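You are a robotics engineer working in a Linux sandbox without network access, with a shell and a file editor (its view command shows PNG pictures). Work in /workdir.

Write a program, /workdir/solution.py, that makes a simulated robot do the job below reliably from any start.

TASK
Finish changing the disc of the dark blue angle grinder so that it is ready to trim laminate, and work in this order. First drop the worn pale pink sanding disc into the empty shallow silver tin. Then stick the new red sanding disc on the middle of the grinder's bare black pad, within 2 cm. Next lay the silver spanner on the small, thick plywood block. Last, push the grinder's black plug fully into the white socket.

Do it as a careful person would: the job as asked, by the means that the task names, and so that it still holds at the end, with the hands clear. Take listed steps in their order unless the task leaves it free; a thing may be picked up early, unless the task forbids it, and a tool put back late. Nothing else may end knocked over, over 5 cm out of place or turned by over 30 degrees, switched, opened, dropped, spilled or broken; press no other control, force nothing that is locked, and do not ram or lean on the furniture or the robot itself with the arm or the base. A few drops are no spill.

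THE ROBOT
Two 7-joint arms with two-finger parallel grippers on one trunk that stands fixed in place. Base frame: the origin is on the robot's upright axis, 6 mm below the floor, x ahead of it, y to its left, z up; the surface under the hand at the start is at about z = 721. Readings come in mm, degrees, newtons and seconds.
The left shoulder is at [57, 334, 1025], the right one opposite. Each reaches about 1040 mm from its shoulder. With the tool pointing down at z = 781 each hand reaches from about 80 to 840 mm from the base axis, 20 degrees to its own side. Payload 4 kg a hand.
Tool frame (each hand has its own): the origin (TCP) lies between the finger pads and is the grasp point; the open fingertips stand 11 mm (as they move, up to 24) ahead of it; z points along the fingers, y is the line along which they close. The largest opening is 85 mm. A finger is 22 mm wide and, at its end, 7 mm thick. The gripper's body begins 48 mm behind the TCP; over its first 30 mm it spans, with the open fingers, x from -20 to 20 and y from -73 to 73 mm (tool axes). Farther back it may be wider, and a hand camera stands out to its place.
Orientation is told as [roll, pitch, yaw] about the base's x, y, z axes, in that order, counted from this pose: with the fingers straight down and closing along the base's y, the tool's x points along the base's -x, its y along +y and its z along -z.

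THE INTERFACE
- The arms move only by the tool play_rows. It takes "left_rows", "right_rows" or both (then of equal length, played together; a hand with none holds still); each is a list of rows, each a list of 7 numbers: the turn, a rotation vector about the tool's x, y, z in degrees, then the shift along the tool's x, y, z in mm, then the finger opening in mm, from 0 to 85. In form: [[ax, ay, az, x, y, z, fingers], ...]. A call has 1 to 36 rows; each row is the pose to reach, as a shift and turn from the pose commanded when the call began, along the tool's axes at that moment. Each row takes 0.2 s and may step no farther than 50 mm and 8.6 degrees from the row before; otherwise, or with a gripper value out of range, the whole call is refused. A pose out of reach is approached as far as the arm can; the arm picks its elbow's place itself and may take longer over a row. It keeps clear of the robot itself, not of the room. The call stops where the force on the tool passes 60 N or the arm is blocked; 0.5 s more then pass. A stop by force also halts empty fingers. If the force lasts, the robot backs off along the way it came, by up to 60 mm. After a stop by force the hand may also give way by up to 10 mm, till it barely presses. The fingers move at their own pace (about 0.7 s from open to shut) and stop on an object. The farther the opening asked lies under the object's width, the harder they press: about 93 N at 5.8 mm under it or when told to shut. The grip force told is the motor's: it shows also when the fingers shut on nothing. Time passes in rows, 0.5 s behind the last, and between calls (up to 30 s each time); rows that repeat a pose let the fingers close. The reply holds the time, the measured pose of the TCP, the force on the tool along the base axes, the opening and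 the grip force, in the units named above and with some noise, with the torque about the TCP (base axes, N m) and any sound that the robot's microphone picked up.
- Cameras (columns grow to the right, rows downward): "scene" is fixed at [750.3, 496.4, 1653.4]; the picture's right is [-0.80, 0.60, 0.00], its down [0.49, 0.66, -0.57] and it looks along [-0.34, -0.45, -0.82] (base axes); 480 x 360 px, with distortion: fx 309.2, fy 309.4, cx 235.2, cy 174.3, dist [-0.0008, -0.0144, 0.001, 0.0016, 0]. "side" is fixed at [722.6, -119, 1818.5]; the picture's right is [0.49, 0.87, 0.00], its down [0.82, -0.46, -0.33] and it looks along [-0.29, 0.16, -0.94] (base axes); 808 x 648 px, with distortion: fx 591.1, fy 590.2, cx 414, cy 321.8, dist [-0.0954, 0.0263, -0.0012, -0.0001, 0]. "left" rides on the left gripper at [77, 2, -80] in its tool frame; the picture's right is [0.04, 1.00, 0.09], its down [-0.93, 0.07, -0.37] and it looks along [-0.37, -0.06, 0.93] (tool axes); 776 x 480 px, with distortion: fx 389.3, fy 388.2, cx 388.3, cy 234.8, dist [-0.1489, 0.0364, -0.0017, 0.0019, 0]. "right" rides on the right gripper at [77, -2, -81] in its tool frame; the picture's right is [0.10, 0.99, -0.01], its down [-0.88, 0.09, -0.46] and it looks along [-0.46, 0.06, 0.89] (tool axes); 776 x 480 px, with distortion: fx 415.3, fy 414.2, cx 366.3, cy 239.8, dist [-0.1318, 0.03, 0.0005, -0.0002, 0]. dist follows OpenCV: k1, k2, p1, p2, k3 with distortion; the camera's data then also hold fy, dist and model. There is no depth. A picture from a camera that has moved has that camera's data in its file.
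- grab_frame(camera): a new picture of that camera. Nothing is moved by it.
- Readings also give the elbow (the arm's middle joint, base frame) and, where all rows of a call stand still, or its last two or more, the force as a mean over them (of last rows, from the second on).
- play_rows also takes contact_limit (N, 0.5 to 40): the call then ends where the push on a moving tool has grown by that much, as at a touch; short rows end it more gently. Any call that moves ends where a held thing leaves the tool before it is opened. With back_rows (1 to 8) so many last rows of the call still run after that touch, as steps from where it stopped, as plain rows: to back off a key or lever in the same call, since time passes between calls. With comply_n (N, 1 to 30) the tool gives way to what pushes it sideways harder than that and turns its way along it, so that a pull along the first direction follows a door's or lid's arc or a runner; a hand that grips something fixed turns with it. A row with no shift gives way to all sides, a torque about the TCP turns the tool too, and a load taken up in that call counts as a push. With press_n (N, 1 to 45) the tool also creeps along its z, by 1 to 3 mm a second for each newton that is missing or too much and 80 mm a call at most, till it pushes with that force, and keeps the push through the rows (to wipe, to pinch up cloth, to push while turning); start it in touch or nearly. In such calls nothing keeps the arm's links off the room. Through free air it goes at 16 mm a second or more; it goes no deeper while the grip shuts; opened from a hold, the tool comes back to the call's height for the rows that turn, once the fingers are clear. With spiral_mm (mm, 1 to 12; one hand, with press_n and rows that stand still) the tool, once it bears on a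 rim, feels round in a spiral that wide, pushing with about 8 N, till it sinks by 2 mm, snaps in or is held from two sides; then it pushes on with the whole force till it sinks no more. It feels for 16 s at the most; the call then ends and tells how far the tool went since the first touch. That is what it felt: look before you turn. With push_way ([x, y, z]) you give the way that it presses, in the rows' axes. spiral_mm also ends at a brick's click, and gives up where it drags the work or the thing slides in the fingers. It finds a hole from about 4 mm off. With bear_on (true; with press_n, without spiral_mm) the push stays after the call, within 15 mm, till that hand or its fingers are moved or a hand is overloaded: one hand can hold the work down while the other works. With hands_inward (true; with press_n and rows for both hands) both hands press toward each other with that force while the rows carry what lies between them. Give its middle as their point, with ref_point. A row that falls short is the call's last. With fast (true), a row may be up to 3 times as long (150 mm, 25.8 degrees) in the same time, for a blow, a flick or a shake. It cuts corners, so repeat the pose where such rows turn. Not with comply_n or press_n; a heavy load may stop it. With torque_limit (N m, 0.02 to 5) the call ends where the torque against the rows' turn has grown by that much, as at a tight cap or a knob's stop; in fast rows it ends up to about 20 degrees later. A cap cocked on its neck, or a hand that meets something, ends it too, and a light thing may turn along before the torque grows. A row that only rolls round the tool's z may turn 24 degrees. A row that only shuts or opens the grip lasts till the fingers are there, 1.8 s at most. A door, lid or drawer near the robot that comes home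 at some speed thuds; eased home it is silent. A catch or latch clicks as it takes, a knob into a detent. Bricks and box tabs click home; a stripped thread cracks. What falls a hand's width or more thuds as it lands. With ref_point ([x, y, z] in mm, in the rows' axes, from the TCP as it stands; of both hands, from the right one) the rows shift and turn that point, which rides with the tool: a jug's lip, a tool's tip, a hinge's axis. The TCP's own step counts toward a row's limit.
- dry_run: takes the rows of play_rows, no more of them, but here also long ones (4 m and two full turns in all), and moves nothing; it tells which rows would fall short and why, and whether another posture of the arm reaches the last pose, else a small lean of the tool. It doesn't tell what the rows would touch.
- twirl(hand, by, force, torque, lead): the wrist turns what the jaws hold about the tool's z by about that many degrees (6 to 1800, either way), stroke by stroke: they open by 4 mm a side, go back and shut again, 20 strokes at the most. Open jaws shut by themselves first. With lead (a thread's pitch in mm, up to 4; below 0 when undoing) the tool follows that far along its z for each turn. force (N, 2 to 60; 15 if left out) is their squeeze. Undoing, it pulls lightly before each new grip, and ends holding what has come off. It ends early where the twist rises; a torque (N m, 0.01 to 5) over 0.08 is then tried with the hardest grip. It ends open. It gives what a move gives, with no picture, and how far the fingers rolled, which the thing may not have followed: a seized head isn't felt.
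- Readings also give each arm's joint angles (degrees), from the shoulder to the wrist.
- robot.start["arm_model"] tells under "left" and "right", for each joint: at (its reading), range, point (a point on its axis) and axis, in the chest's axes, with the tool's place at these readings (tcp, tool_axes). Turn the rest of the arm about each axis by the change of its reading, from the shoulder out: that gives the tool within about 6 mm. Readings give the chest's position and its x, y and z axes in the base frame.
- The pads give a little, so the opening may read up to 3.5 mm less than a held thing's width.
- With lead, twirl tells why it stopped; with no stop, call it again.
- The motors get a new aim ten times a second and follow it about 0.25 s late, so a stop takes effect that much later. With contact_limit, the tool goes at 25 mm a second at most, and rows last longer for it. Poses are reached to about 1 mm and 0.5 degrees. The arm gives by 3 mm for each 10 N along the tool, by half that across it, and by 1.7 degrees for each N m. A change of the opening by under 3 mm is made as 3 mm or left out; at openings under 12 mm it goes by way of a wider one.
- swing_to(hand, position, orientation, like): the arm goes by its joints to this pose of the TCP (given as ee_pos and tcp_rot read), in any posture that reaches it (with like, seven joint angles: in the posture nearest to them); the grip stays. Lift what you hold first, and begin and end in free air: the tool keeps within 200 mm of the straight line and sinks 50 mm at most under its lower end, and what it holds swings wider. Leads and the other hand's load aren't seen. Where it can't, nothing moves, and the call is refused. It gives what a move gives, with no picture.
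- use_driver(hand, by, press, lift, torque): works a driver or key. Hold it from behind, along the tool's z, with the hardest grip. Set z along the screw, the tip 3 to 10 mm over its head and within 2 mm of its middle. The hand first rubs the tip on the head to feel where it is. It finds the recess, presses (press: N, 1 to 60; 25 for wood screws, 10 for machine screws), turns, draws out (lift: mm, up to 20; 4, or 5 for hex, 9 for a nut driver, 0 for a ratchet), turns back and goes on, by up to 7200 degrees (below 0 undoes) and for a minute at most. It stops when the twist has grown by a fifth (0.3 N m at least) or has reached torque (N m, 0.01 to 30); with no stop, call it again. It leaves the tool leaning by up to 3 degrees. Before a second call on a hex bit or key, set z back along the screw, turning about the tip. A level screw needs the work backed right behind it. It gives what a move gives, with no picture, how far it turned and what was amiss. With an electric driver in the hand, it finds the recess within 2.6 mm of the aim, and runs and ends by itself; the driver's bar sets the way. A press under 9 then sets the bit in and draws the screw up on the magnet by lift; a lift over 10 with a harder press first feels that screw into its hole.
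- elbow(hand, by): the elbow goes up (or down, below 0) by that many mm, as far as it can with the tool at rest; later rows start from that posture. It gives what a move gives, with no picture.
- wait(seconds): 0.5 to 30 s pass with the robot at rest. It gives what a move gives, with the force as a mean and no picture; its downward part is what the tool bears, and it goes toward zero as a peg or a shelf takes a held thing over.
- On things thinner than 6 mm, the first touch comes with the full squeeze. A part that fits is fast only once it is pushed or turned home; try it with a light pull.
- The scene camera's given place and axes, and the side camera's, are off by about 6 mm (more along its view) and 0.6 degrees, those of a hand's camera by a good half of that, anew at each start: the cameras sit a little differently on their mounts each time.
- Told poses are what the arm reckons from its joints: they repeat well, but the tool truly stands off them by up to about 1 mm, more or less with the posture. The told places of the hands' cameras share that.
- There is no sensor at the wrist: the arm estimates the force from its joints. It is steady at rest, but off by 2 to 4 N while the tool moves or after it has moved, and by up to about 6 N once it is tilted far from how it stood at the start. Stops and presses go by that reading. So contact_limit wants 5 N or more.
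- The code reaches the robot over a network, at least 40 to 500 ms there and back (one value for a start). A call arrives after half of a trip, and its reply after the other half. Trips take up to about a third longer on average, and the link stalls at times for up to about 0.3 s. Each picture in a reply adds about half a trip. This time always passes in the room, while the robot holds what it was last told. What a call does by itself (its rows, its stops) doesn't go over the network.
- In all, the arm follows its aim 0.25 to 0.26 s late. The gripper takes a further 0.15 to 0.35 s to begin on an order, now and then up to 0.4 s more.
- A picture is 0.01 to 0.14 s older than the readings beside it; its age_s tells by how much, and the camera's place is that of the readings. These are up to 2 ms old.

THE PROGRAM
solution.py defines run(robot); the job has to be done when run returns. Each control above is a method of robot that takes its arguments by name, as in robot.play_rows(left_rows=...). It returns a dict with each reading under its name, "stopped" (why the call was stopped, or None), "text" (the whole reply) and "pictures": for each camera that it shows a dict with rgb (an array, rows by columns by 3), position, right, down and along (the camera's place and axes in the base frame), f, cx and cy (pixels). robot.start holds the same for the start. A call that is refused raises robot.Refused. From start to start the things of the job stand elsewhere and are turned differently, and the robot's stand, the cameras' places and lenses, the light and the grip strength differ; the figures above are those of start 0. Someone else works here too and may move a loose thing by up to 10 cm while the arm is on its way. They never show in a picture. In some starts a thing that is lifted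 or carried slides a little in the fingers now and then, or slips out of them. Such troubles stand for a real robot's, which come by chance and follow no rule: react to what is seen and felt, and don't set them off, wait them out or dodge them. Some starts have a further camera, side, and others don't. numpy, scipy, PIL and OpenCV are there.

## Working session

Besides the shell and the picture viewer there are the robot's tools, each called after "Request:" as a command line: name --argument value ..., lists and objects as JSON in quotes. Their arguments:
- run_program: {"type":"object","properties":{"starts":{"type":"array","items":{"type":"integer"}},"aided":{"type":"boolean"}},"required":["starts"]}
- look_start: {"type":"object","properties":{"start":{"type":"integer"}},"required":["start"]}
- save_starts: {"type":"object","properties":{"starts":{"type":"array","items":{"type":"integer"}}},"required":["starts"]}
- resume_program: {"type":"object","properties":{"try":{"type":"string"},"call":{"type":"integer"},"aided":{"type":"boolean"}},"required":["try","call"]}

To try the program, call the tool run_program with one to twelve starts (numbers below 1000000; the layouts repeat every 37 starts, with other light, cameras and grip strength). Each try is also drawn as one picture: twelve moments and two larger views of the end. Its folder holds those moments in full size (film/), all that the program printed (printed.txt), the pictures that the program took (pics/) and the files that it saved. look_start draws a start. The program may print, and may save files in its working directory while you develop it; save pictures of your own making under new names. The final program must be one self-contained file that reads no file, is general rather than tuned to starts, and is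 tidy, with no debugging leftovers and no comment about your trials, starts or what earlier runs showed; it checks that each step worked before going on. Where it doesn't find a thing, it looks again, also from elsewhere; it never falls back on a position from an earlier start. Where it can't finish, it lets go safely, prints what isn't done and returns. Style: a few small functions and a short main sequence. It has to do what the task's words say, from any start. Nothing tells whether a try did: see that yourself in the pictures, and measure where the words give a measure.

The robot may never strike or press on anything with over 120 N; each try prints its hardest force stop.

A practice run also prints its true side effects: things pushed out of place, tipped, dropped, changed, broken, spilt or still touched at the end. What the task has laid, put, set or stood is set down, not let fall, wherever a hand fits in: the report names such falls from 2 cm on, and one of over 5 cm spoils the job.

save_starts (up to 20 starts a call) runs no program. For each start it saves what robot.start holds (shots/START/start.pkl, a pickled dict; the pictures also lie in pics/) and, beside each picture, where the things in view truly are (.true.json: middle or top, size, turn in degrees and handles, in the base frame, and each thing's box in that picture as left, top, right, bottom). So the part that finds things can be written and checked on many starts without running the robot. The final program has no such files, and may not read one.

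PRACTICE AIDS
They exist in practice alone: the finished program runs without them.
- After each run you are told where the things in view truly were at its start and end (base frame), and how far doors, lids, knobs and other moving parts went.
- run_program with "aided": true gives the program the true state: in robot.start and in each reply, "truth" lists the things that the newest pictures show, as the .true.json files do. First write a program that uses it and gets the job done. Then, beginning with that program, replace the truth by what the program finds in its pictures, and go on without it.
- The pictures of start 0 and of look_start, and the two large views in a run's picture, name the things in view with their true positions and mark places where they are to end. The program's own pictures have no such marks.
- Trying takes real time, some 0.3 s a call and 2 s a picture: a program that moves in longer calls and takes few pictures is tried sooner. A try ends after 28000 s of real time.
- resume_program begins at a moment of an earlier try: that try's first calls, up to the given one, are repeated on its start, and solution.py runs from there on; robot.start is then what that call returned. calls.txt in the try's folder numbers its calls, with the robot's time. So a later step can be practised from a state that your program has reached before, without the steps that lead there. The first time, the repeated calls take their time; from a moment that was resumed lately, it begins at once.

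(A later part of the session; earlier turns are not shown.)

```bash
cd /workdir && cat src/b_view.py src/c_find.py
```

```text
# ---------------------------------------------------------------- pictures

class View:
    """A picture from a hand's camera. Its colours are kept as logarithms
    against the white of the bench: lightness, redness and yellowness."""

    def __init__(self, arm, picture):
        self.arm = arm
        self.lens = np.array([[picture["f"], 0, picture["cx"]], [0, picture.get("fy", picture["f"]), picture["cy"]], UP])
        self.distortion = np.array(picture.get("dist", np.zeros(5)), float)
        self.told = np.array(picture["position"]), np.c_[picture["right"], picture["down"], picture["along"]]
        self.correct(arm.camera_error)
        self.grey = cv2.cvtColor(picture["rgb"], cv2.COLOR_RGB2GRAY)
        self.free = np.pad(np.ones_like(self.grey, np.float32)[3:-3, 3:-3], 3)
        self.hide_gripper(arm)
        logs = np.log(cv2.GaussianBlur(picture["rgb"].astype(np.float32), (0, 0), 0.7) + 15)
        unclipped = (self.free > 0) & (picture["rgb"].max(2) < 250)
        white = np.median(logs[unclipped & (self.grey >= np.percentile(self.grey[unclipped], 75))], 0)
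        logs = np.minimum(logs - white, np.log(np.float32(270)) - white.max())
        self.colour = logs @ np.float32([[1 / 3, 1, 0], [1 / 3, -1, 1], [1 / 3, 0, -1]])

    def correct(self, error):
        place, axes = self.told
        self.place, self.axes = place + axes @ error[:3], axes @ turn(error[3:])

    def hide_gripper(self, arm):
        jaw = arm.width / 2
        tip = np.interp(arm.width, [40, 65, WIDE], [TIP, 20, 11]) + 5
        for side in (1, -1):
            outline = [(jaw - 4, tip), (jaw + 14, tip), (78, -45), (78, -62), (0, -62), (jaw - 4, -30)]
            corners = np.array([[x, side * y, z] for y, z in outline for x in (-17, 17)])
            self.hide(arm.pose[:3] + corners @ axes_of(arm.pose).T)

    def hide(self, corners):
        cv2.fillConvexPoly(self.free, cv2.convexHull(self.project(corners).astype(np.int32)), 0)

    def without(self, posts):
        """The view with what lies behind these upright cylinders left out."""
        view = copy.copy(self)
        view.free = self.free.copy()
        for x, y, foot, top, radius in posts:
            rim = radius * heading(np.arange(0, 360, 20)) + [x, y, 0]
            view.hide(np.r_[rim + foot * UP, rim + top * UP])
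        return view

    def project(self, points):
        seen = (points - self.place) @ self.axes
        x, y = np.moveaxis(seen[..., :2] / seen[..., 2:].clip(1), -1, 0).clip(-3, 3)
        k1, k2, p1, p2, k3 = self.distortion
        r = x * x + y * y
        gain = 1 + r * (k1 + r * (k2 + r * k3)) + 2 * p1 * y + 2 * p2 * x
        return np.stack([x * gain + p2 * r, y * gain + p1 * r], -1) * self.lens.diagonal()[:2] + self.lens[:2, 2]

    def rays(self, pixels):
        flat = cv2.undistortPointsIter(np.reshape(pixels, (-1, 1, 2)).astype(float), self.lens, self.distortion,
                                       None, None, (cv2.TERM_CRITERIA_COUNT, 20, 0))[:, 0]
        return unit(np.c_[flat, np.ones(len(flat))] @ self.axes.T)

    def sample(self, points):
        """Colours at a grid of points in the room, and whether the picture shows them."""
        pixels = self.project(points).astype(np.float32)
        return (cv2.remap(self.colour, pixels, None, cv2.INTER_LINEAR, borderMode=cv2.BORDER_REPLICATE),
                cv2.remap(self.free, pixels, None, cv2.INTER_NEAREST))


def crossing(view_a, pixels_a, view_b, pixels_b):
    """Where pairs of sight lines come nearest, and by how much they miss each other."""
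    a, b, base = view_a.rays(pixels_a), view_b.rays(pixels_b), view_b.place - view_a.place
    normal = np.cross(a, b)
    depth = (np.cross(base, b) * normal).sum(1) / (normal * normal).sum(1)
    return view_a.place + a * depth[:, None], unit(normal) @ base


def calibrate(views, arms):
    """Correct the cameras' mounts by the marks that the views share; give the height of the bench."""
    sift, pairs = cv2.SIFT_create(1500, contrastThreshold=0.008), []
    marks = [(view, *sift.detectAndCompute(view.grey, view.free.astype(np.uint8))) for view in views]
    for (a, keys_a, looks_a), (b, keys_b, looks_b) in itertools.combinations(marks, 2):
        pixels = np.array([(keys_a[m.queryIdx].pt, keys_b[m.trainIdx].pt)
                           for m, rival in cv2.BFMatcher().knnMatch(looks_a, looks_b, k=2)
                           if m.distance < 0.75 * rival.distance])
        if len(pixels):
            points, miss = crossing(a, pixels[:, 0], b, pixels[:, 1])
            sound = (np.abs(miss) < 15) & (np.abs(points - [600, 0, 800]) < [350, 700, 250]).all(1)
            if sound.sum() >= 10:
                pairs.append((a, pixels[sound, 0], b, pixels[sound, 1]))

    def misses(errors):
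        for arm, error in zip(arms, errors.reshape(-1, 6)):
            arm.camera_error = error * [3, 3, 3, 0.3, 0.3, 0.3]
        for view in views:
            view.correct(view.arm.camera_error)
        return np.concatenate([crossing(*pair)[1] for pair in pairs] + [np.repeat(errors / 10, 100)])

    misses(optimize.least_squares(misses, np.zeros(6 * len(arms)), loss="cauchy", f_scale=0.7, max_nfev=25).x)
    points = np.concatenate([crossing(*pair)[0] for pair in pairs])
    _, cell, crowd = np.unique(points[:, :2] // 50, axis=0, return_inverse=True, return_counts=True)
    area, levels = np.histogram(points[:, 2], np.arange(550, 1050, 0.5), weights=1 / (crowd[cell] + 3))
    return levels[ndimage.gaussian_filter1d(area, 3).argmax()]


# ---------------------------------------------------------- finding things

def ring(radius, x=0.0, count=48):
    """An outline: rows of a point and the direction of the edge there."""
    angles = np.arange(count) * 360 / count
    return np.c_[radius * heading(angles) + [x, 0, 0], heading(angles + 90)]


def sides(length, width, count=12):
    """The two long sides of an oblong."""
    return np.array([[x, side * width / 2, 0, -side, 0, 0]
                     for side in (1, -1) for x in np.linspace(-0.45, 0.45, count) * length])


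def oblong(length, width):
    return np.r_[sides(length, width), sides(width, length)[:, [1, 0, 2, 4, 3, 5]] * [1, 1, 1, 1, -1, 1]]


def spokes(x, radius):
    """Edges that would run on from both ends of a long thing."""
    ways = heading(np.arange(-90, 91, 12))
    return np.r_[np.c_[radius * ways + [x, 0, 0], ways], np.c_[-radius * ways - [x, 0, 0], ways]]


@dataclass(eq=False)
class Kind:
    """How a thing's top looks."""
    name: str
    height: float           # over the bench, as a rule
    outline: np.ndarray
    period: int             # the outline repeats after this turn
    inset: float            # the colour holds this far inside the outline
    colour: tuple
    spread: tuple
    least: float = 0.3      # share of the outline that has to be seen
    beyond: object = None   # edges that must not be there
    solid: object = None    # gives the outline of a thing that is not flat


WORN = Kind("worn disc", 118, ring(49), 0, 15, (-0.35, 0.22, 0.09), (0.5, 0.12, 0.12))
NEW = Kind("new disc", 72, ring(49), 0, 15, (-0.65, 0.55, 0.08), (0.5, 0.2, 0.2))
PAD = Kind("grinder pad", 100, ring(48), 0, 15, (-1.1, 0, 0.02), (0.55, 0.1, 0.1))
TIN = Kind("shallow tin", 51, ring(60), 0, 15, (-0.45, 0, 0.02), (0.5, 0.1, 0.1))
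TUB = Kind("screw tub", 76, ring(35), 0, 10, (-0.9, 0.45, 0.62), (0.6, 0.25, 0.3))
BLOCK = Kind("plywood block", 18, oblong(136, 97), 180, 15, (-0.1, 0.11, 0.16), (0.45, 0.08, 0.09))
SPANNER = Kind("spanner", 4, np.r_[sides(120, 15, 14), ring(10.5, -73, 14)[2:-1], ring(14, 70, 16)[np.r_[-6:-1, 2:7]]],
               360, -5, (-0.15, 0.02, 0.04), (0.55, 0.12, 0.15), 0.45, spokes(72, 34))
SOCKET = Kind("socket", 43, np.r_[oblong(83, 83), ring(2.9, -9.6, 12), ring(2.9, 9.6, 12)],
              180, 12, (0.05, 0, 0), (0.6, 0.12, 0.12))
BOTTLE = Kind("glue bottle", 8, ring(38), 0, 22, (-0.6, 0.42, 0.12), (0.5, 0.25, 0.2), 0)
GRINDER = Kind("grinder", 40, oblong(170, 58), 180, 22, (-1, -0.07, -0.1), (0.6, 0.12, 0.12), 0)


class Thing(namedtuple("Thing", "kind place axes scale support", defaults=[0])):
    """A thing as found; support is the share of its outline that the best views show."""

    @property
    def radius(self):
        return self.scale * np.linalg.norm(self.kind.outline[:, :2], axis=1).max()

    def outline(self, eye=np.full(3, 999)):
        """Points of its outline as seen from the eye, and the directions of the edge there."""
        rows = self.kind.solid((eye - self.place) @ self.axes / self.scale) if self.kind.solid else self.kind.outline
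        return self.place + self.scale * rows[:, :3] @ self.axes.T, rows[:, 3:] @ self.axes.T

    def post(self, foot=0):
        return [*self.place[:2], foot, self.place[2], self.radius]

    def into_tool(self, pose):
        return self._replace(place=(self.place - pose[:3]) @ axes_of(pose), axes=axes_of(pose).T @ self.axes)

    def from_tool(self, pose):
        return self._replace(place=pose[:3] + axes_of(pose) @ self.place, axes=axes_of(pose) @ self.axes)


def likeness(colours, kind):
    return np.exp(-0.5 * (((colours - np.float32(kind.colour)) / np.float32(kind.spread)) ** 2).sum(-1) ** 2)


def level_grid(centre, reach, z, pitch=2.0):
    x, y = np.mgrid[-reach[0]:reach[0]:pitch, -reach[1]:reach[1]:pitch]
    return np.dstack([x + centre[0], y + centre[1], np.full_like(x, z)])


def overlay(views, grid, kind):
    """Lay the views on a level grid: the edges that they agree on (as doubled angles), and the kind's colour."""
    edges, colour, seen = 0, 0, 0
    for view in views:
        colours, free = view.sample(grid)
        slope = cv2.Sobel(colours, -1, 0, 1) + 1j * cv2.Sobel(colours, -1, 1, 0)
        edge = slope ** 2 @ np.float32([1, 2, 2])
        edges += free * edge / (np.abs(edge) + 0.08)
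        colour += free * likeness(colours, kind)
        seen += free
    return edges / (seen + 0.5), cv2.erode(colour / (seen + 0.1), np.ones((7, 7)))


def search(kind, views, grids, scales, count=3):
    """The few places, with turn and size, where the views best show the kind's outline round its colour."""
    rows, columns = grids[0].shape[:2]
    best, guesses, which = np.zeros((rows, columns), np.float32), [], np.zeros((rows, columns), int)

    def under(padded, points):
        return (padded[i:i + rows, j:j + columns] for i, j, _ in np.rint(70 + points / 2).astype(int))

    def agreement(outline):
        ways = (outline[:, 3:] @ axes.T @ [1, -1j, 0]).tolist()
        return ((layer * -way ** 2).real for layer, way in zip(under(edges, scale * outline[:, :3] @ axes.T), ways))

    inside = kind.outline[::2, :3] + kind.inset * np.cross(UP, kind.outline[::2, 3:])
    for grid in grids:
        edges, colour = (np.pad(layer, 70) for layer in overlay(views, grid, kind))
        colour = np.log(colour + 0.03)
        for scale, yaw in itertools.product(scales, np.arange(0, kind.period or 1, 5)):
            axes = turn(UP * yaw)
            score = sum(agreement(kind.outline)) / len(kind.outline)
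            score *= np.exp(sum(under(colour, scale * inside @ axes.T)) / len(inside))
            if kind.beyond is not None:
                score *= (1 - functools.reduce(np.maximum, agreement(kind.beyond), 0.2)) / 0.8
            which[score > best], best = len(guesses), np.maximum(best, score)
            guesses.append((grid, axes, scale))
    for _ in range(count):
        i, j = np.unravel_index(best.argmax(), best.shape)
        grid, axes, scale = guesses[which[i, j]]
        yield Thing(kind, grid[i, j], axes, scale, best[i, j])
        best[max(i - 25, 0):i + 25, max(j - 25, 0):j + 25] = 0


def trace_edges(thing, view, reach):
    """Points of the thing's outline, their outward ways, how far along these an edge lies, and its strength."""
    points, along = thing.outline(view.place)
    outward = unit(np.cross(along, view.place - points))
    pixel = np.linalg.norm(view.place - thing.place) / view.lens[0, 0]
    reach = max(reach, 2 * pixel)
    offsets = np.arange(-int(4 * reach / pixel) - 4, int(4 * reach / pixel) + 5) * pixel / 4
    colours, free = view.sample(points[:, None] + outward[:, None] * offsets[:, None])
    rise, offsets = colours[:, 8:] - colours[:, :-8], offsets[4:-4]
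    if thing.kind.solid:
        strength = rise[..., 0].clip(0) * (colours[:, :-8, 0] < -0.6)
    else:
        strength = np.sqrt(rise ** 2 @ [1, 2, 2])
    strength *= free.min(1, keepdims=True) * (strength == ndimage.maximum_filter1d(strength, 3, mode="constant", cval=9))
    peak = (strength * np.exp(-(offsets / reach) ** 2)).argmax(1)
    strength = strength[np.arange(len(peak)), peak] ** 2
    return points, outward / pixel, offsets[peak] / pixel, strength / (strength + 0.005)


def fit(thing, views, slack, reaches=(6, 4, 3, 2, 1)):
    """Move a thing till its outline lies on the views' edges. slack: how far its place (mm),
    its turn (degrees) and its scale may be off."""
    slack = np.r_[slack[:3], np.radians(slack[3:6]), slack[6]]
    moved = np.zeros(7)
    for reach in reaches:
        points, outward, offset, strength = map(np.array, zip(*[trace_edges(thing, view, reach) for view in views]))
        lever = points - thing.place
        rates = np.dstack([outward, np.cross(lever, outward), (lever * outward).sum(2)]) * slack
        step = np.zeros(7)
        for tolerance in (reach, reach / 2, 0.7):
            weight = strength / (1 + ((offset - rates @ step) / max(tolerance, 0.7)) ** 2)
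            step = np.linalg.solve(np.einsum("vn,vni,vnj", weight, rates, rates) + 10 * np.eye(7),
                                   np.einsum("vn,vni", weight * offset, rates) - 10 * moved)
        moved += step
        shares = np.sort((strength * (np.abs(offset - rates @ step) < 1.2)).mean(1))
        step = step * slack
        thing = Thing(thing.kind, thing.place + step[:3], turn(np.degrees(step[3:6])) @ thing.axes,
                      thing.scale * (1 + step[6]), shares[-3:].mean())
    return thing
```

```bash
cd /workdir && cat src/d_plug.py src/e_shop.py
```

```text
def plug_silhouette(eye):
    """The outline of the plug's rounded body and of its cord sleeve, seen from a point in its own
    axes: x along the row of pins, y away from the cord, z away from the pins."""
    core, rounding = np.array([11.7, 13.6, 5.8]), 4.9
    ways = np.r_[np.eye(3), -np.eye(3)]
    outward, across = unit(np.cross(ways, eye)), 1 - np.abs(ways)
    rims = np.array(list(itertools.product((-1, 1), repeat=3)))[:, None] * core * across + rounding * outward
    spread = (rims * outward).sum(2) / ((eye - rims) * unit(eye * across)).sum(2).clip(1)
    rims = rims[spread.argmax(0), range(6)]
    edge = np.repeat(range(6), [7, 7, 4] * 2)
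    along = np.concatenate([np.linspace(-1, 1, count) for count in [7, 7, 4] * 2])[:, None]
    side = np.repeat([1, 4], 5)
    sleeve = 4.8 * outward[side] + [[0, -y, 2] for y in (23, 25, 27, 29, 31) * 2]
    return np.c_[np.r_[rims[edge] + along * ways[edge] * core, sleeve], ways[np.r_[edge, side]]]


PLUG = Kind("plug", 28, ring(22), 0, 12, (-1.3, 0, 0), (0.55, 0.12, 0.12), 0.66, solid=plug_silhouette)


def best_fits(guesses, views, slack, reaches):
    return sorted((fit(guess, views, slack, reaches) for guess in guesses), key=lambda thing: -thing.support)


def pins_seen(plug, views):
    """How clearly the views show two thin rods where the plug would have its pins."""
    pins = plug.place + plug.scale * np.array([[x, 0, -z] for x in (-9.4, 9.4) for z in range(16, 28, 2)]) @ plug.axes.T
    contrasts = []
    for view in views:
        across = unit(np.cross(plug.axes[:, 2], view.place - plug.place))
        colours, free = view.sample(pins[:, None] + np.linspace(-4, 4, 9)[:, None] * across)
        light = colours[..., 0]
        rod = np.maximum(light.max(1) - light[:, [0, -1]].max(1), light[:, [0, -1]].min(1) - light.min(1))
        contrasts.append(np.median(rod * free.min(1)))
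    return np.mean(contrasts)


def fit_plug(place, views, scale):
    """The plug's whole pose, whichever way it lies."""
    views = [view for view in views if view.sample(place[None, None])[1].all()] or views
    slack = [15, 15, 15, 30, 30, 30, 0.01]
    tilts = [[0, 0, 0], [40, 0, 0], [-40, 0, 0], [0, 40, 0], [0, -40, 0], [85, 0, 0], [0, 85, 0]]
    plugs = best_fits((Thing(PLUG, place, turn(UP * yaw) @ turn(tilt), scale)
                       for yaw in range(0, 360, 30) for tilt in tilts), views, slack, (10, 7, 4, 2))
    plugs = best_fits((plug._replace(axes=plug.axes @ swap) for plug in plugs[:3]
                       for swap in Rotation.create_group("O").as_matrix()), views, slack, (5, 3, 2, 1))
    plugs = best_fits((plugs[0]._replace(axes=plugs[0].axes * [flip, 1, flip]) for flip in (1, -1)),
                      views, slack[:6] + [0.04], (3, 2, 1))
    log("flips", [(round(p.axes[2, 2], 2), round(p.support, 2), round(pins_seen(p, views), 3)) for p in plugs])
    return max(plugs, key=lambda plug: plug.support + 3 * pins_seen(plug, views) + 0.1 * plug.axes[2, 2])


def find(kind, views, centre, reach, heights, scale=None):
    """The best match for a kind in a part of the bench, at one of these heights."""
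    scales = [0.92, 0.96, 1, 1.05, 1.1] if scale is None or kind is PLUG else [scale]
    matches = []
    for rough in search(kind, views, [level_grid(centre, reach, z) for z in heights], scales):
        if rough.support > max([0.03] + [score for score, _ in matches]):
            thing = (fit_plug(rough.place, views, scale) if kind is PLUG else
                     fit(rough, views, [20, 20, 10, 0, 0, 10, 0.1] if len(views) > 1 else [20, 20, 0, 0, 0, 10, 0]))
            log("find", kind.name, len(views), thing.place.round(1), "%.2f %.2f scale %.2f" % (rough.support, thing.support, thing.scale))
            if thing.support > kind.least:
                matches.append((rough.support * thing.support, thing))
    if not matches:
        raise Trouble(f"the {kind.name} is not to be seen")
    return max(matches, key=lambda match: match[0])[1]


def find_stand(disc, views):
    """The tin that a disc lies on: a narrow one hidden under the new disc, a wider one under the worn."""
    if disc.kind is NEW:
        return disc._replace(scale=0.73 * disc.scale)
    views = [view.without([np.add(disc.post(disc.place[2]), [0, 0, 0, 0, 1])]) for view in views]
    guesses = (disc._replace(place=disc.place + 20 * way, scale=1.09 * disc.scale) for way in heading(np.arange(0, 360, 20)))
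    return best_fits(guesses, views, [20, 20, 1, 0, 0, 0, 0.01], (5, 3, 2, 1))[0]


def has_stayed(thing, view):
    seen = fit(thing, [view], [10, 10, 0, 0, 0, 3, 0])
    log("stayed", thing.kind.name, (seen.place - thing.place)[:2].round(1), round(seen.support, 2))
    return seen.support > 0.4 and np.linalg.norm(seen.place - thing.place) < 10


# ----------------------------------------------------------- the workplace

class Shop:
    """The robot at its bench, and what it knows of the things there."""

    OVERVIEW = [(440, 380, 10), (440, 200, 0), (370, 60, 0), (470, 60, 80), (480, 440, 275), (400, 500, 30)]
    AREA = (570, -30), (310, 620)

    def __init__(self, robot):
        self.robot, self.things, self.stands = robot, {}, {}
        self.left, self.right = self.arms = Arm(robot, "left"), Arm(robot, "right")
        self.bench = self.scale = None

    def other(self, arm):
        return self.right if arm is self.left else self.left

    def look(self, arm):
        return View(arm, self.robot.grab_frame(camera=arm.hand)["pictures"][arm.hand])

    def overview(self, arm):
        """Views from high above the arm's half of the bench; the arm ends parked."""
        views = []
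        for x, y, yaw in self.OVERVIEW:
            arm.go(pose_at([x, arm.side * y, 1140], arm.side * yaw))
            views.append(self.look(arm))
        return views

    def survey(self):
        """Find the bench and all on it."""
        for arm in self.arms:
            arm.go(at_height(arm.pose, max(arm.pose[2], 1100)))
            arm.unwind(pose_at([430, arm.side * 280, 1120]))
            arm.go(pose_at([450, arm.side * 450, 1140], arm.side * 30))
        views = self.overview(self.left) + self.overview(self.right)
        self.bench = calibrate(views, self.arms)
        for kind in (PAD, GRINDER, WORN, NEW, TIN, TUB, BOTTLE, BLOCK, SOCKET, SPANNER, PLUG):
            area = (self.things[PAD].place, (220, 220)) if kind is GRINDER else self.AREA
            heights = self.bench + kind.height + 7.0 * np.arange(-(kind.height // 60), kind.height // 60 + 1)
            self.locate(kind, views, *area, heights, self.scale if kind in (PLUG, GRINDER) else None)
            self.scale = self.things[PAD].scale

    def locate(self, kind, views, centre, reach, heights, scale):
        if kind.height < 30:
            tall = [self.posts_of(other)[0] for other in self.things if other is not kind and (other.height > 50 or other is BOTTLE)]
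            views = [view.without(tall + [stand.post(self.bench) for stand in self.stands.values()]) for view in views]
        thing = self.things[kind] = find(kind, views, centre, reach, heights, scale)
        if kind in (WORN, NEW) and abs(thing.place[2] - self.bench - kind.height) < 15:
            if not any(gaps(thing.place, [under.post()]) < 8 for under in (self.things[PAD], *self.stands.values())):
                self.stands[kind] = find_stand(thing, views)
                log("stand", self.stands[kind].place.round())
        return thing

    def posts_of(self, kind):
        """The room that a thing takes up."""
        thing, pad, foot, size = self.things[kind], self.things[PAD], self.bench, self.scale
        if kind is BOTTLE:
            return [[*thing.place[:2], foot, foot + 280 * size, 46 * size],
                    [*thing.place[:2], foot + 240 * size, foot + 285 * size, 72 * size]]
        if kind is GRINDER:
            way = size * unit((thing.place - pad.place)[:2])
            return [[*pad.place[:2] + way * along, foot, foot + 70 * size, 36 * size] for along in (70, 125, 180, 235)]
        if kind is PAD:
            carcass = [*pad.place[:2] + np.multiply(size, [-10, 290]), foot, foot + 160 * size, 195 * size]
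            return [pad.post(foot), carcass]
        if kind in (BLOCK, SOCKET):
            length, width, _ = thing.scale * kind.outline[:, :3].max(0) - 20
            spots = [thing.place + thing.axes @ [x * length, y * width, 0] for x in (-1, 0, 1) for y in (-1, 1)]
            return [[x, y, foot, top, 23] for x, y, top in spots]
        if kind in (SPANNER, PLUG):
            return []
        return [thing.post(thing.place[2] if kind in (WORN, NEW) else foot)]

    def obstacles(self, arm, but=None):
        """Posts for the bench, the robot's beam, trunk and shoulders, the other arm and the things."""
        posts = [[0, 0, 0, self.bench, 2000], [-1870, 0, 0, 741, 2000], [0, 0, 0, 2000, 50],
                 [57, 334, 0, 1090, 55], [57, -334, 0, 1090, 55]]
        posts += [stand.post(self.bench) for stand in self.stands.values()]
        for kind in self.things:
            if kind not in (but, arm.load and arm.load.kind):
                posts += self.posts_of(kind)
        return posts + self.other(arm).posts()

    def travel(self, arm, options, but=None):
        """Go to the first pose of the best option; give its poses."""
        transit, poses = arm.choose(options, self.obstacles(arm, but), self.bench)
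        arm.haven = None
        arm.go(*transit, poses[0])
        arm.haven = poses[0]
        return poses

    def park(self, arm):
        pose = pose_at([420, arm.side * 480, 1140], arm.side * 70)
        if np.abs(arm.pose - pose).max() > 50:
            self.travel(arm, [(0, [pose])])
            if not arm.load and np.abs(arm.joints - ELBOW_OUT)[1:3].max() > 40:
                arm.unwind(pose)

    def look_at(self, arm, target, way, slant=32, distance=290):
        """A view of the target along about this bearing and slant, with nothing in between."""
        def options():
            for yaw, more, far in itertools.product(arm.side * np.arange(-60, 301, 20), (0, -15, 15), (0, 80, 200)):
                sight = heading(yaw) * np.sin(np.radians(slant + more)) - UP * np.cos(np.radians(slant + more))
                hidden = (gaps(target - np.linspace(70, distance + far, 12)[:, None] * sight, posts).min(1) < 20).sum()
                pose = pose_at(target - (distance + far) * sight, yaw, slant + more - (15 if arm.load else 27), yaw)
                cost = abs(wrap(yaw - way)) / 2 + abs(yaw - arm.pose[5]) / 40 + abs(more) + far / 5 + 25 * hidden
                yield cost, [by_point(pose, [77, 0, -80])]

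        if not arm.load and arm.opening < WIDE:
            arm.grip(WIDE)
        posts = self.obstacles(arm)
        self.travel(arm, options())
        return self.look(arm)

    def look_round(self, arm, target):
        ahead = bearing(target - arm.pivots[1])
        ways = sorted(ahead + arm.side * np.array([0, 70, 140]), reverse=bool(arm.pose[5] > ahead + arm.side * 70))
        return [self.look_at(arm, target, way) for way in ways]

    def inspect(self, arm, kind):
        """Look at a thing from several sides; if it is not about where it was, search the whole bench first."""
        def close_look():
            place = self.things[kind].place
            views = [self.look_at(arm, place, way) for way in (0, -90, -180, -270)] if kind is PLUG else self.look_round(arm, place)
            return self.locate(kind, views, place, (130, 130), heights, known.scale)

        known = self.things[kind]
        levels = {WORN: range(2, 140, 9), NEW: range(2, 140, 9), SPANNER: (4, 22)}
        heights = self.bench + np.array(levels.get(kind, [kind.height * self.scale]))
        try:
            if np.linalg.norm((close_look().place - known.place)[:2]) < 50:
                return self.things[kind]
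        except Trouble:
            self.park(arm)
            self.park(self.other(arm))
            views = [view for each in self.arms if not each.load for view in self.overview(each)]
            self.locate(kind, views, *self.AREA, heights, known.scale)
        return close_look()

    def approach(self, arm, kind, plan):
        """Go to where plan(thing) begins, till a look from there shows that the thing has stayed in its place."""
        moved = np.inf
        for _ in range(4):
            thing = self.things[kind]
            poses = self.travel(arm, plan(thing), None if arm.load else kind)
            if has_stayed(thing, self.look(arm)) or moved < 5:
                return poses
            moved = np.linalg.norm(self.inspect(arm, kind).place - thing.place)
        raise Trouble(f"the {kind.name} does not stay in its place")
```

```bash
cd /workdir && cat src/f_steps.py; cat dev/logging.txt dev/build.py dev/ed.py dev/pics.py
```

```text
# ------------------------------------------------------------------- discs

DRAW = 14.0     # how much deeper the second hold on a disc is, mm


def edge_on(arm, place, way, pitch):
    """The pose with the fingers one above the other, pointing along a bearing and down by pitch."""
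    return pose_at(place, way + 90 * arm.side, 90 - pitch, way)


def grasp(arm, load, least, most):
    arm.grip(0)
    if not least < arm.width < most:
        raise Trouble(f"the fingers missed the {load.kind.name}")
    arm.load, arm.taken_at = load, arm.pose


def release(shop, arm, opening):
    shop.things[arm.load.kind] = arm.load.from_tool(arm.pose)
    arm.load = None
    arm.grip(opening)


def take_disc(shop, arm, kind):
    """Pinch the disc where it overhangs, tipping it up about its far edge; draw it out and take a deeper hold."""
    def plan(disc):
        under = [post for post in shop.obstacles(arm, kind) if abs(post[3] - disc.place[2]) < 10]
        for way, pitch in itertools.product(range(-80, 91, 10), (5, 10, 14)):
            edge = disc.place - disc.radius * heading(way)
            depth = min(14, gaps(edge + np.outer([-11, 0, 11], heading(way + 90)), under).min() - 1.5)
            if depth > 7:
                rise = (2 * disc.radius - depth) * np.sin(np.radians(pitch)) + 2
                pinch = by_point(edge_on(arm, edge + depth * heading(way), way, pitch), [0, arm.side * rise, TIP])
                before = shifted(pinch, -45 * heading(way))
                yield 12 * (14 - depth) + 3 * pitch, [shifted(before, 110 * UP), before, pinch, shifted(pinch, 60 * UP)]

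    arm.grip(45)
    _, before, pinch, lifted = shop.approach(arm, kind, plan)
    disc, way = shop.things[kind], unit((pinch - before)[:3])
    arm.opening = opening = 2 * (by_point(pinch, -TIP * UP)[2] - disc.place[2]) + 20
    arm.go(before)
    arm.go(pinch, step=8)
    far_edge = (disc.place + disc.radius * way - pinch[:3]) @ axes_of(pinch)[:, 2]
    load = disc._replace(place=(far_edge - disc.radius) * UP, axes=turn([90, 0, 0]))
    grasp(arm, load, 0.4, 5)
    arm.go(shifted(pinch, -DRAW * way), step=5)
    release(shop, arm, opening - 8)
    arm.go(pinch, step=5)
    grasp(arm, load._replace(place=load.place - DRAW * UP), 0.4, 5)
    arm.go(lifted, step=12)


def drop_disc(shop, arm):
    """Stand the disc steeply in the tin, near its far wall, and let it fall flat."""
    def plan(tin):
        for way, pitch in itertools.product(range(-75, 76, 15), (60, 50)):
            edge = np.r_[tin.place[:2], shop.bench + 17] + (tin.radius - 20) * heading(way)
            pose = by_point(edge_on(arm, edge, way, pitch), arm.load.place + arm.load.radius * UP)
            yield abs(way) / 10 + 2 * (60 - pitch), [shifted(pose, 65 * UP), pose]

    above, low = shop.approach(arm, TIN, plan)
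    arm.go(low, step=12)
    release(shop, arm, 40)
    arm.go(above)


def in_tin(shop, disc):
    tin = shop.things[TIN]
    return np.linalg.norm((disc.place - tin.place)[:2]) < tin.radius / 2 and disc.place[2] < tin.place[2] - 15


def stick_disc(shop, arm):
    """Set the disc's far edge on the pad, lower its near edge and draw the fingers out."""
    radius = arm.load.radius

    def plan(pad):
        for way, pitch in itertools.product(range(-70, 51, 10), (25, 32, 40)):
            far = pad.place + (radius - 2) * heading(way)
            landed = by_point(edge_on(arm, far + 4 * UP, way, pitch), arm.load.place + radius * UP)
            lowered = by_point(edge_on(arm, far - 2 * radius * heading(way) + 12 * UP, way, pitch), [0, arm.side * 7, 13])
            yield abs(way + 10) / 4 + pitch - 25, [shifted(landed, 70 * UP), landed, lowered, shifted(lowered, -30 * heading(way))]

    above, landed, lowered, out = shop.approach(arm, PAD, plan)
    arm.go(shifted(landed, 12 * UP), step=20)
    arm.go(landed, step=4)
    release(shop, arm, 14)
    arm.touch(lowered)
    arm.go(at_height(out, arm.pose[2] + 1), shifted(out, 100 * UP))


def on_pad(shop, disc):
    pad = shop.things[PAD]
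    log("on pad", (disc.place - pad.place).round(1))
    return np.linalg.norm((disc.place - pad.place)[:2]) < 17 and abs(disc.place[2] - pad.place[2]) < 15


def press_disc(shop, arm):
    """Press the disc's middle onto the pad with the shut fingertips."""
    arm.grip(0)
    above, low = shop.travel(arm, [(cost, [shifted(pose, 60 * UP), shifted(pose, 12 * UP)])
                                   for cost, pose in downward(arm, shop.things[NEW].place, range(-30, 300, 60))])
    arm.go(low)
    touched = arm.touch(shifted(low, -25 * UP), 10)
    arm.go(above)
    if not touched:
        raise Trouble("the fingers did not meet the disc on the pad")


# ----------------------------------------------------------------- spanner

def downward(arm, place, yaws):
    """Poses with the fingertips at a place, upright or leaning, each with its cost."""
    leans = [(0, 0), *itertools.product((8, 16, 24), range(0, 360, 45))]
    for yaw, (lean, toward) in itertools.product(yaws, leans):
        if -90 < arm.side * yaw < 330:
            cost = lean * (1.5 + abs(heading(toward)[1])) + abs(yaw - arm.pose[5]) / 40
            yield cost, by_point(pose_at(place, yaw, lean, yaw + toward))


def take_spanner(shop, arm, kind):
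    """Feel for the bench with the fingers astride the shank, then shut them."""
    def plan(spanner):
        for cost, pose in downward(arm, spanner.place, bearing(spanner.axes[:, 0]) + 180 * np.arange(-2, 3)):
            yield cost, [shifted(pose, 110 * UP), shifted(pose, 16 * UP)]

    arm.grip(40)
    above, low = shop.approach(arm, kind, plan)
    arm.go(low, step=20)
    arm.touch(shifted(low, -30 * UP))
    arm.go(shifted(arm.pose, 1.5 * UP))
    grasp(arm, shop.things[kind].into_tool(arm.pose), 6, 24)
    arm.go(above, step=15)


def lay_spanner(shop, arm):
    def plan(block):
        for aslant in (0, -30, 30, -60, 60):
            for cost, pose in downward(arm, block.place, bearing(block.axes[:, 0]) + aslant + 180 * np.arange(-2, 3)):
                tilt = np.degrees(np.arccos(arm.load.from_tool(pose).axes[2, 2].clip(-1, 1)))
                yield cost / 4 + 3 * tilt + abs(aslant) / 3, [shifted(pose, 110 * UP), shifted(pose, 16 * UP)]

    above, low = shop.approach(arm, BLOCK, plan)
    arm.go(low, step=15)
    arm.touch(shifted(low, -30 * UP))
    arm.go(shifted(arm.pose, 1.5 * UP))
    release(shop, arm, 40)
    arm.go(above)


def on_block(shop, spanner):
    block = shop.things[BLOCK]
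    off = (spanner.place - block.place) @ block.axes
    log("on block", off.round(1))
    return (np.abs(off[:2]) < np.multiply([45, 28], block.scale)).all() and off[2] > -8


# -------------------------------------------------------------------- plug

def over_socket(socket, load, pose):
    """Tool poses that hold the plug's pins just above the holes, each with how far it twists the cord."""
    for flip in (1, -1):
        axes = socket.axes * [flip, flip, 1] @ load.axes.T
        over = by_point(pose_from(socket.place + (30 * load.scale + 7) * UP, axes, pose[5]), load.place)
        yield abs(over[5] - pose[5]), over


def take_plug(shop, arm, kind):
    """Grip the plug across its width, in such a way that the arm can also bring it upright over the socket."""
    def plan(plug):
        for half_turn, pitch, roll in itertools.product((0, 180), (0, -15, 15, -30, 30, -45, 45), (0, -12, 12, -24, 24)):
            axes = plug.axes @ turn([0, roll, 0]) @ turn([pitch, 0, 0]) @ turn([0, 0, 90 + half_turn]) @ FINGERS_DOWN
            tips = plug.place + (11 * abs(heading(pitch)[1]) - 7 * plug.scale) / heading(pitch)[0] * -axes[:, 2]
            pose = by_point(pose_from(tips, axes, arm.side * 130))
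            back = shifted(pose, -45 * axes[:, 2])
            load = plug._replace(axes=plug.axes @ turn([0, roll, 0])).into_tool(pose)
            for twist, over in over_socket(shop.things[SOCKET], load, pose):
                cost = abs(pitch) + 2 * abs(roll) + twist / 4 + np.linalg.norm(pose[3:5]) / 2
                yield cost, [shifted(back, 70 * UP), back, pose, at_height(pose, shop.bench + 170), shifted(over, 60 * UP), over]

    arm.grip(52 * shop.scale)
    _, back, pose, lifted, _, _ = shop.approach(arm, kind, plan)
    arm.go(back, step=20)
    arm.touch(pose)
    plug = shop.things[kind].into_tool(arm.pose)
    squared = turn(np.degrees(np.cross(plug.axes[:, 0], [0, plug.axes[1, 0], 0])))
    grasp(arm, plug._replace(place=plug.place * [1, 0, 1], axes=squared @ plug.axes), 29 * plug.scale, 37 * plug.scale)
    arm.go(lifted, step=15)


def push_plug(shop, arm):
    """Feel the pins into the holes and push till the plug is home."""
    socket = shop.things[SOCKET]
    above, over = shop.travel(arm, [(twist, [shifted(over, 40 * UP), over]) for twist, over in over_socket(socket, arm.load, arm.pose)])
    log("in hand", shop.look(arm) and 0, arm.load.from_tool(arm.pose).place.round(1))
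    arm.go(over, step=10)
    arm.go(over)
    reply = arm.press(15, 5, spiral_mm=7)
    log("spiral", reply["stopped"], (arm.load.from_tool(arm.pose).place - socket.place).round(1))
    reply = arm.press(45, 12)
    log("press", reply["stopped"], reply.get("heard"), (arm.load.from_tool(arm.pose).place - socket.place).round(1))
    arm.press(2, 4)
    release(shop, arm, 60)
    arm.go(shifted(above, 40 * UP))


def in_socket(shop, plug):
    off = plug.place - shop.things[SOCKET].place
    log("in socket", off.round(1), plug.axes[:, 2].round(2))
    return np.linalg.norm(off[:2]) < 5 and off[2] < 11 * plug.scale + 4


# ----------------------------------------------------------------- the job

def back_off(shop, arm):
    """After trouble: note a lost load, free the fingers and return to free air."""
    if arm.load:
        arm.grip(0)
        if arm.width < 0.4:
            release(shop, arm, 45)
    else:
        arm.grip(max(arm.width, 45))
    if arm.haven is not None:
        arm.go(arm.haven, step=15)


def bring(shop, arm, kind, take, put, arrived):
    """Take a thing and put it in its place, till it is seen there."""
    why = "it did not get there"
    for tries_left in range(5, -1, -1):
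        try:
            if not arm.load:
                if arrived(shop, shop.inspect(arm, kind)):
                    return arm
                if not tries_left:
                    break
                take(shop, arm, kind)
            put(shop, arm)
        except (Trouble, shop.robot.Refused) as trouble:
            why = trouble
            log("TROUBLE", kind.name, why)
            back_off(shop, arm)
            if isinstance(trouble, NoWay) and not arm.load:
                shop.park(arm)
                arm = shop.other(arm)
    raise Trouble(why)


def run(robot):
    shop = Shop(robot)
    left, right = shop.arms
    try:
        shop.survey()
        far = np.linalg.norm((shop.things[TIN].place - left.pivots[1])[:2]) > 820
        if bring(shop, right if far else left, WORN, take_disc, drop_disc, in_tin) is right:
            shop.park(right)
        bring(shop, left, NEW, take_disc, stick_disc, on_pad)
        press_disc(shop, left)
        shop.park(left)
        shop.park(bring(shop, left, SPANNER, take_spanner, lay_spanner, on_block))
        shop.park(bring(shop, right, PLUG, take_plug, push_plug, in_socket))
    except (Trouble, robot.Refused) as trouble:
        print("Not done:", trouble)


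import pickle, time
_LOG=open('log.txt','w'); _SHOTS=[]; _T={'t':0}; _TRUTH={}
np.set_printoptions(suppress=True,linewidth=200)
def log(*a):
    print('%5.0f c%d p%d'%(_T['t'],_T.get('n',0),len(_SHOTS)),*a,file=_LOG,flush=True)
    if a[0]=='TROUBLE': print(' '.join(map(str,a[1:]))[:110])
_look=Shop.look
def _look2(self,arm):
    r=self.robot.grab_frame(camera=arm.hand); p=r['pictures'][arm.hand]; _T['n']=_T.get('n',0)+1
    for t in r.get('truth') or []:
        o=_TRUTH.get(t['name']); _TRUTH[t['name']]=t
        if o and 'centre' in t and t['name'] not in('grinder cord','laminate chip') and np.abs(np.subtract(t['centre'],o['centre'])).max()>2:
            log('   truth',t['name'],o['centre'],'->',t['centre'],'yaw',t.get('yaw'),'tilt',t.get('tilt'))
    for a in self.arms:
        if a.load: log('   load',a.load.from_tool(a.pose).place.round(1),'w',a.width)
    _SHOTS.append(dict({k:v for k,v in p.items() if k!='rgb'},hand=arm.hand,pose=arm.pose.copy(),width=arm.width,err=arm.camera_error,truth=dict(_TRUTH),
        arms={a.hand:(a.pose.copy(),a.width,a.load and tuple(a.load[1:])) for a in self.arms},bench=self.bench,things={k.name:tuple(t[1:]) for k,t in self.things.items()}))
    pickle.dump(_SHOTS,open('meta.pkl','wb'))
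    return View(arm,p)
Shop.look=_look2
_read=Arm.read
def _read2(self,reply):
    _read(self,reply); _T['t']=reply['time_s']; _T['n']=_T.get('n',-2)+1
    if reply.get('stopped') or reply.get('heard') or (self.load and abs(self.width-_T.get('w',0))>.25):
        log('   .',self.hand,self.pose.round(1),'w',self.width,'F',reply[self.hand+'_ft_force'],reply.get('heard') or '',(reply.get('stopped') or '')[:150])
    _T['w']=self.width
    return reply
Arm.read=_read2
import glob,sys,re
s=''.join(open(f).read() for f in sorted(glob.glob('/workdir/src/[a-z]_*.py')))
if 'final' in sys.argv: s=''.join(l for l in s.splitlines(True) if not (l.strip().startswith('log(') or l.rstrip().endswith('# log')))
else: s+=open('/workdir/dev/logging.txt').read()+''.join(open(f).read() for f in sys.argv[1:])
compile(s,'s','exec'); open('/workdir/solution.py','w').write(s); print(len(s.splitlines()),'lines')
def sub(f,*pairs):
    f='/workdir/src/'+f; s=open(f).read()
    for a,b in pairs:
        assert a in s,(f,a)
        s=s.replace(a,b)
    open(f,'w').write(s)
def between(f,a,b,new):
    f='/workdir/src/'+f; s=open(f).read(); i=s.index(a); j=s.index(b,i) if b else len(s)
    open(f,'w').write(s[:i]+new+s[j:])
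import sys
from common import *
run=sorted(glob.glob(f'/workdir/runs/*_start{sys.argv[1]}' if '_' not in sys.argv[1] else '/workdir/runs/%03d_start%d'%tuple(map(int,sys.argv[1].split('_')))))[-1]
fs=[f for f in sorted(glob.glob(run+'/pics/*.png')) if not os.path.basename(f).startswith('000')]
idx=[i for a in sys.argv[2].split(',') for i in (range(int(a.split('-')[0]),int(a.split('-')[1])+1) if '-' in a else [int(a)]) if i<len(fs)]
cols=int(sys.argv[3]) if len(sys.argv)>3 else 3
print(run,len(fs),'pictures'); w=min(776,1560//cols)
sheet([cv2.imread(fs[i])[:,:,::-1] for i in idx],cols,'/tmp/a.png',[f'{i}:'+os.path.basename(fs[i])[:-4] for i in idx],(w,w*480//776))
```

```bash
cd /workdir && ls runs | tail -8; grep -v "find \(grinder\|screw\|glue\)" runs/019_start0/log.txt | cut -c1-220 | sed -n '30,140p'
```

```text
018_start0
018_start1
019_start0
019_start1
019_start2
019_start4
019_start6
019_start8
  143 c65 p23 on pad [-142.6 -299.9  -26.3]
  146 c66 p23 choose left [382.  70. 911.  43. -74. 120.] cost 102 gap 3 (6) play 23
  150 c68 p24 stayed new disc [-1.2 -0.3] 0.94
  164 c76 p24 choose left [578. 435. 929. -22. -61.  70.] cost 38 gap 7 (7) play 13
  171 c78 p24    truth new coarse disc [473.0, 122.0, 788.0] -> [618.0, 420.0, 908.0] yaw 49.0 tilt 25
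  171 c78 p24    load [617.5 421.1 908.9] w 1.2
  171 c78 p25 stayed grinder pad [1.7 0.6] 0.49
  182 c84 p25 choose left [ 547.  421. 1012.    0.   -5.    0.] cost 13 gap 20 (18) play 14
  189 c86 p25    truth new coarse disc [618.0, 420.0, 908.0] -> [611.0, 419.0, 818.0] yaw 49.0 tilt 0
  189 c86 p26 choose left [ 613.  399. 1025.  -10.    2.   80.] cost 18 gap 25 (18) play 24
  193 c88 p27 choose left [ 670.  376. 1012.    3.    4.  140.] cost 6 gap 19 (18) play 16
  197 c90 p28 find new disc 3 [611.8 420.  819.3] 0.72 0.77 scale 0.98
  197 c90 p28 on pad [-2.9 -1.6  3.5]
  200 c91 p28 choose left [612. 420. 903.   0.   0. 150.] cost 15 gap 12 (14) play 35
  207 c94 p28    . left [611.7 420.1 842.3   0.    0.2 150.1] w 0.0 F [-1.3, 2.5, 3.2]  stopped in row 12 (left hand): the force on the tool changed by as much as was asked; the commanded pose now lies on the row's line,
  208 c95 p28 choose left [ 420.  480. 1140.    0.   -0.   70.] cost 0 gap 29 (18) play 21
  214 c97 p28 choose left [683.  64. 897.   5.   1. 100.] cost 19 gap 31 (18) play 17
  221 c99 p29 choose left [636.  72. 897.   4.  -2.  60.] cost 5 gap 85 (18) play 35
  224 c101 p30 choose left [605. 109. 897.   2.  -5.  20.] cost 20 gap 25 (18) play 42
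  227 c103 p31 find spanner 3 [666.6 131.6 728.7] 0.45 0.43 scale 0.89
  227 c103 p31 find spanner 3 [706.  216.8 722.9] 0.18 0.28 scale 0.94
  227 c103 p31 find spanner 3 [611.2  82.5 728.7] 0.14 0.21 scale 0.92
  227 c103 p31 choose left [ 420.  480. 1140.    0.   -0.   70.] cost 5 gap 19 (18) play 20
  277 c128 p43 find spanner 12 [670.6 132.7 724.3] 0.53 0.69 scale 0.93
  277 c128 p43 choose left [605. 109. 897.   2.  -5.  20.] cost 25 gap 20 (18) play 18
  285 c130 p44 choose left [636.  72. 897.   4.  -2.  60.] cost 5 gap 39 (18) play 39
  289 c132 p45 choose left [683.  64. 897.   5.   1. 100.] cost 12 gap 102 (18) play 18
  292 c134 p46 find spanner 3 [667.2 130.8 730.1] 0.39 0.45 scale 0.89
  292 c134 p46 on block [-312.9  -59.3   -7.8]
  294 c135 p46 choose left [667. 131. 864.   0.   0. 164.] cost 2 gap 25 (0) play 38
  298 c137 p47 stayed spanner [1.5 0.8] 0.45
  304 c139 p47    . left [667.  130.8 743.9   0.1   0.3 164.2] w 40.4 F [-0.4, 1.3, 0.6]  stopped in row 15 (left hand): the force on the tool changed by as much as was asked; the commanded pose now lies on the row's lin
  308 c142 p47    . left [666.9 130.8 842.4   0.1   0.2 164.2] w 0.0 F [-0.4, 2.4, -2.1]  stopped in row 7 (left hand): the held thing left the tool; the commanded pose is now the measured one
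  308 c142 p47 TROUBLE spanner stopped in row 7 (left hand): the held thing left the tool; the commanded pose is now the measured one
  314 c146 p47 choose left [ 678.  111. 1012.   -9.   -5.  120.] cost 17 gap 65 (18) play 34
  318 c148 p48 choose left [ 632.   70. 1000.    4.   -2.   60.] cost 6 gap 87 (18) play 24
  322 c150 p49 choose left [ 597.  131. 1000.    0.   -5.    0.] cost 22 gap 12 (18) play 36
  326 c152 p50 find spanner 3 [664.8 133.1 728.8] 0.41 0.44 scale 0.88
  326 c152 p50 find spanner 3 [714.8 217.8 723.3] 0.19 0.27 scale 0.91
  326 c152 p50 find spanner 3 [609.  160.4 728.6] 0.16 0.25 scale 0.92
  326 c152 p50 choose left [ 420.  480. 1140.    0.   -0.   70.] cost 3 gap 31 (18) play 15
  375 c177 p62 find spanner 12 [663.6 138.  723.2] 0.46 0.70 scale 0.86
  375 c177 p62 choose left [598. 114. 896.   2.  -5.  20.] cost 24 gap 22 (18) play 12
  384 c179 p63 choose left [629.  77. 896.   4.  -2.  60.] cost 5 gap 31 (18) play 43
  387 c181 p64 choose left [676.  69. 896.   5.   1. 100.] cost 12 gap 96 (18) play 24
  390 c183 p65 find spanner 3 [665.6 130.9 735.7] 0.31 0.46 scale 0.89
  390 c183 p65 find spanner 3 [694.2 215.9 722.8] 0.18 0.26 scale 0.90
  390 c183 p65 on block [-311.6  -58.5   -2.1]
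  393 c184 p65 choose left [666. 131. 870.   0.   0. 158.] cost 1 gap 30 (0) play 44
  396 c186 p66 stayed spanner [3.3 1.5] 0.24
  398 c187 p66 choose left [678.  62. 909.   5.   1. 100.] cost 12 gap 77 (18) play 19
  402 c189 p67 choose left [631.  70. 909.   4.  -2.  60.] cost 5 gap 87 (18) play 38
  405 c191 p68 choose left [600. 107. 909.   2.  -5.  20.] cost 20 gap 26 (18) play 51
  408 c193 p69 find spanner 3 [665.9 129.6 737.9] 0.33 0.50 scale 0.87
  408 c193 p69 find spanner 3 [711.7 218.4 721.8] 0.18 0.25 scale 0.89
  408 c193 p69 choose left [666. 130. 872.   0.   0. 158.] cost 3 gap 32 (0) play 44
  414 c195 p70 stayed spanner [-0.4  1.3] 0.32
  423 c199 p70 TROUBLE spanner the fingers missed the spanner
  429 c202 p70 choose left [678.  61. 911.   5.   1. 100.] cost 12 gap 78 (18) play 18
  432 c204 p70    truth spanner [671.0, 136.0, 725.0] -> [675.0, 149.0, 725.0] yaw -22.0 tilt 1
  432 c204 p71 choose left [631.  69. 911.   4.  -2.  60.] cost 5 gap 88 (18) play 38
  436 c206 p72 choose left [600. 106. 911.   2.  -5.  20.] cost 20 gap 27 (18) play 51
  439 c208 p73 find spanner 3 [672.7 139.3 738.9] 0.35 0.45 scale 0.87
  439 c208 p73 find spanner 3 [691.1 220.7 725.1] 0.17 0.26 scale 0.85
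  439 c208 p73 on block [-312.6  -69.4    1.1]
  441 c209 p73 choose left [673. 139. 873.   0.   0. 157.] cost 3 gap 33 (0) play 43
  447 c211 p74 stayed spanner [ 0.7 -4.1] 0.32
  449 c212 p74 choose left [685.  70. 912.   5.   1. 100.] cost 13 gap 76 (18) play 17
  452 c214 p75 choose left [638.  79. 912.   4.  -2.  60.] cost 5 gap 80 (18) play 36
  455 c216 p76 choose left [607. 115. 912.   2.  -5.  20.] cost 20 gap 19 (18) play 48
  459 c218 p77 find spanner 3 [670.  142.3 737. ] 0.36 0.49 scale 0.87
  459 c218 p77 choose left [670. 142. 871.   0.   0. 158.] cost 3 gap 30 (18) play 44
  464 c220 p78 stayed spanner [-0.9  1.5] 0.37
  473 c224 p78 TROUBLE spanner the fingers missed the spanner
  479 c227 p78 choose left [682.  73. 910.   5.   1. 100.] cost 13 gap 71 (18) play 20
  482 c229 p78    truth spanner [675.0, 149.0, 725.0] -> [681.0, 164.0, 725.0] yaw -21.0 tilt 1
  482 c229 p79 choose left [635.  82. 910.   4.  -2.  60.] cost 5 gap 76 (18) play 39
  486 c231 p80 choose left [604. 118. 910.   2.  -5.  20.] cost 23 gap 15 (18) play 46
  489 c233 p81 find spanner 3 [674.4 158.4 735.9] 0.37 0.53 scale 0.88
  489 c233 p81 on block [-302.9  -86.    -1.9]
  491 c234 p81 choose left [674. 158. 870.   0.   0. 159.] cost 3 gap 28 (18) play 44
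  497 c236 p82 stayed spanner [0.2 1.4] 0.37
  499 c237 p82 choose left [687.  89. 909.   5.   1. 100.] cost 14 gap 63 (18) play 22
  502 c239 p83 choose left [639.  98. 909.   4.  -2.  60.] cost 4 gap 62 (18) play 41
  506 c241 p84 choose left [652. 158. 921.  -0.  10.   0.] cost 25 gap 18 (18) play 14
  510 c243 p85 find spanner 3 [676.3 164.2 728.1] 0.36 0.54 scale 0.89
  510 c243 p85 choose left [676. 164. 862.   0.   0. 157.] cost 24 gap 9 (18) play 32
  516 c245 p86 stayed spanner [2.9 1.4] 0.47
  528 c250 p86 choose left [378. 263. 872.  -0.   0. 205.] cost 127 gap -1 (18) play 15
  535 c252 p86    truth spanner [681.0, 164.0, 725.0] -> [379.0, 264.0, 850.0] yaw 25.0 tilt 1
  535 c252 p86    load [376.9 262.5 858.3] w 12.4
  535 c252 p87 stayed plywood block [-0.2  0.5] 0.64
  540 c254 p87    . left [377.9 263.7 761.9   0.   -0.1 204.8] w 12.4 F [-1.3, 1.7, 1.0]  stopped in row 10 (left hand): the force on the tool changed by as much as was asked; the commanded pose now lies on the row's lin
  546 c258 p87 choose left [390. 195. 923.   5.   1. 100.] cost 63 gap 3 (18) play 28
  551 c260 p87    truth spanner [379.0, 264.0, 850.0] -> [379.0, 265.0, 740.0] yaw 25.0 tilt 1
  551 c260 p88 choose left [343. 203. 923.   4.  -2.  60.] cost 3 gap 51 (18) play 23
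  554 c262 p89 choose left [265. 264. 991.   0.  -5.   0.] cost 69 gap 49 (3) play 16
  558 c264 p90 find spanner 3 [372.2 206.1 729.1] 0.11 0.26 scale 0.87
  558 c264 p90 find spanner 3 [483.8 261.6 744.3] 0.11 0.17 scale 0.87
  558 c264 p90 find spanner 3 [421.2 359.6 742. ] 0.11 0.31 scale 0.86
  558 c264 p90 choose left [ 420.  480. 1140.    0.   -0.   70.] cost 47 gap 70 (3) play 20
  612 c290 p102 find spanner 12 [829.9 395.7 724.9] 0.33 0.34 scale 0.85
  612 c290 p102 find spanner 12 [ 664.3 -305.   744.3] 0.21 0.37 scale 0.88
  612 c290 p102 find spanner 12 [856.1 460.2 726.8] 0.21 0.31 scale 0.87
  612 c290 p102 TROUBLE spanner the spanner is not to be seen
```

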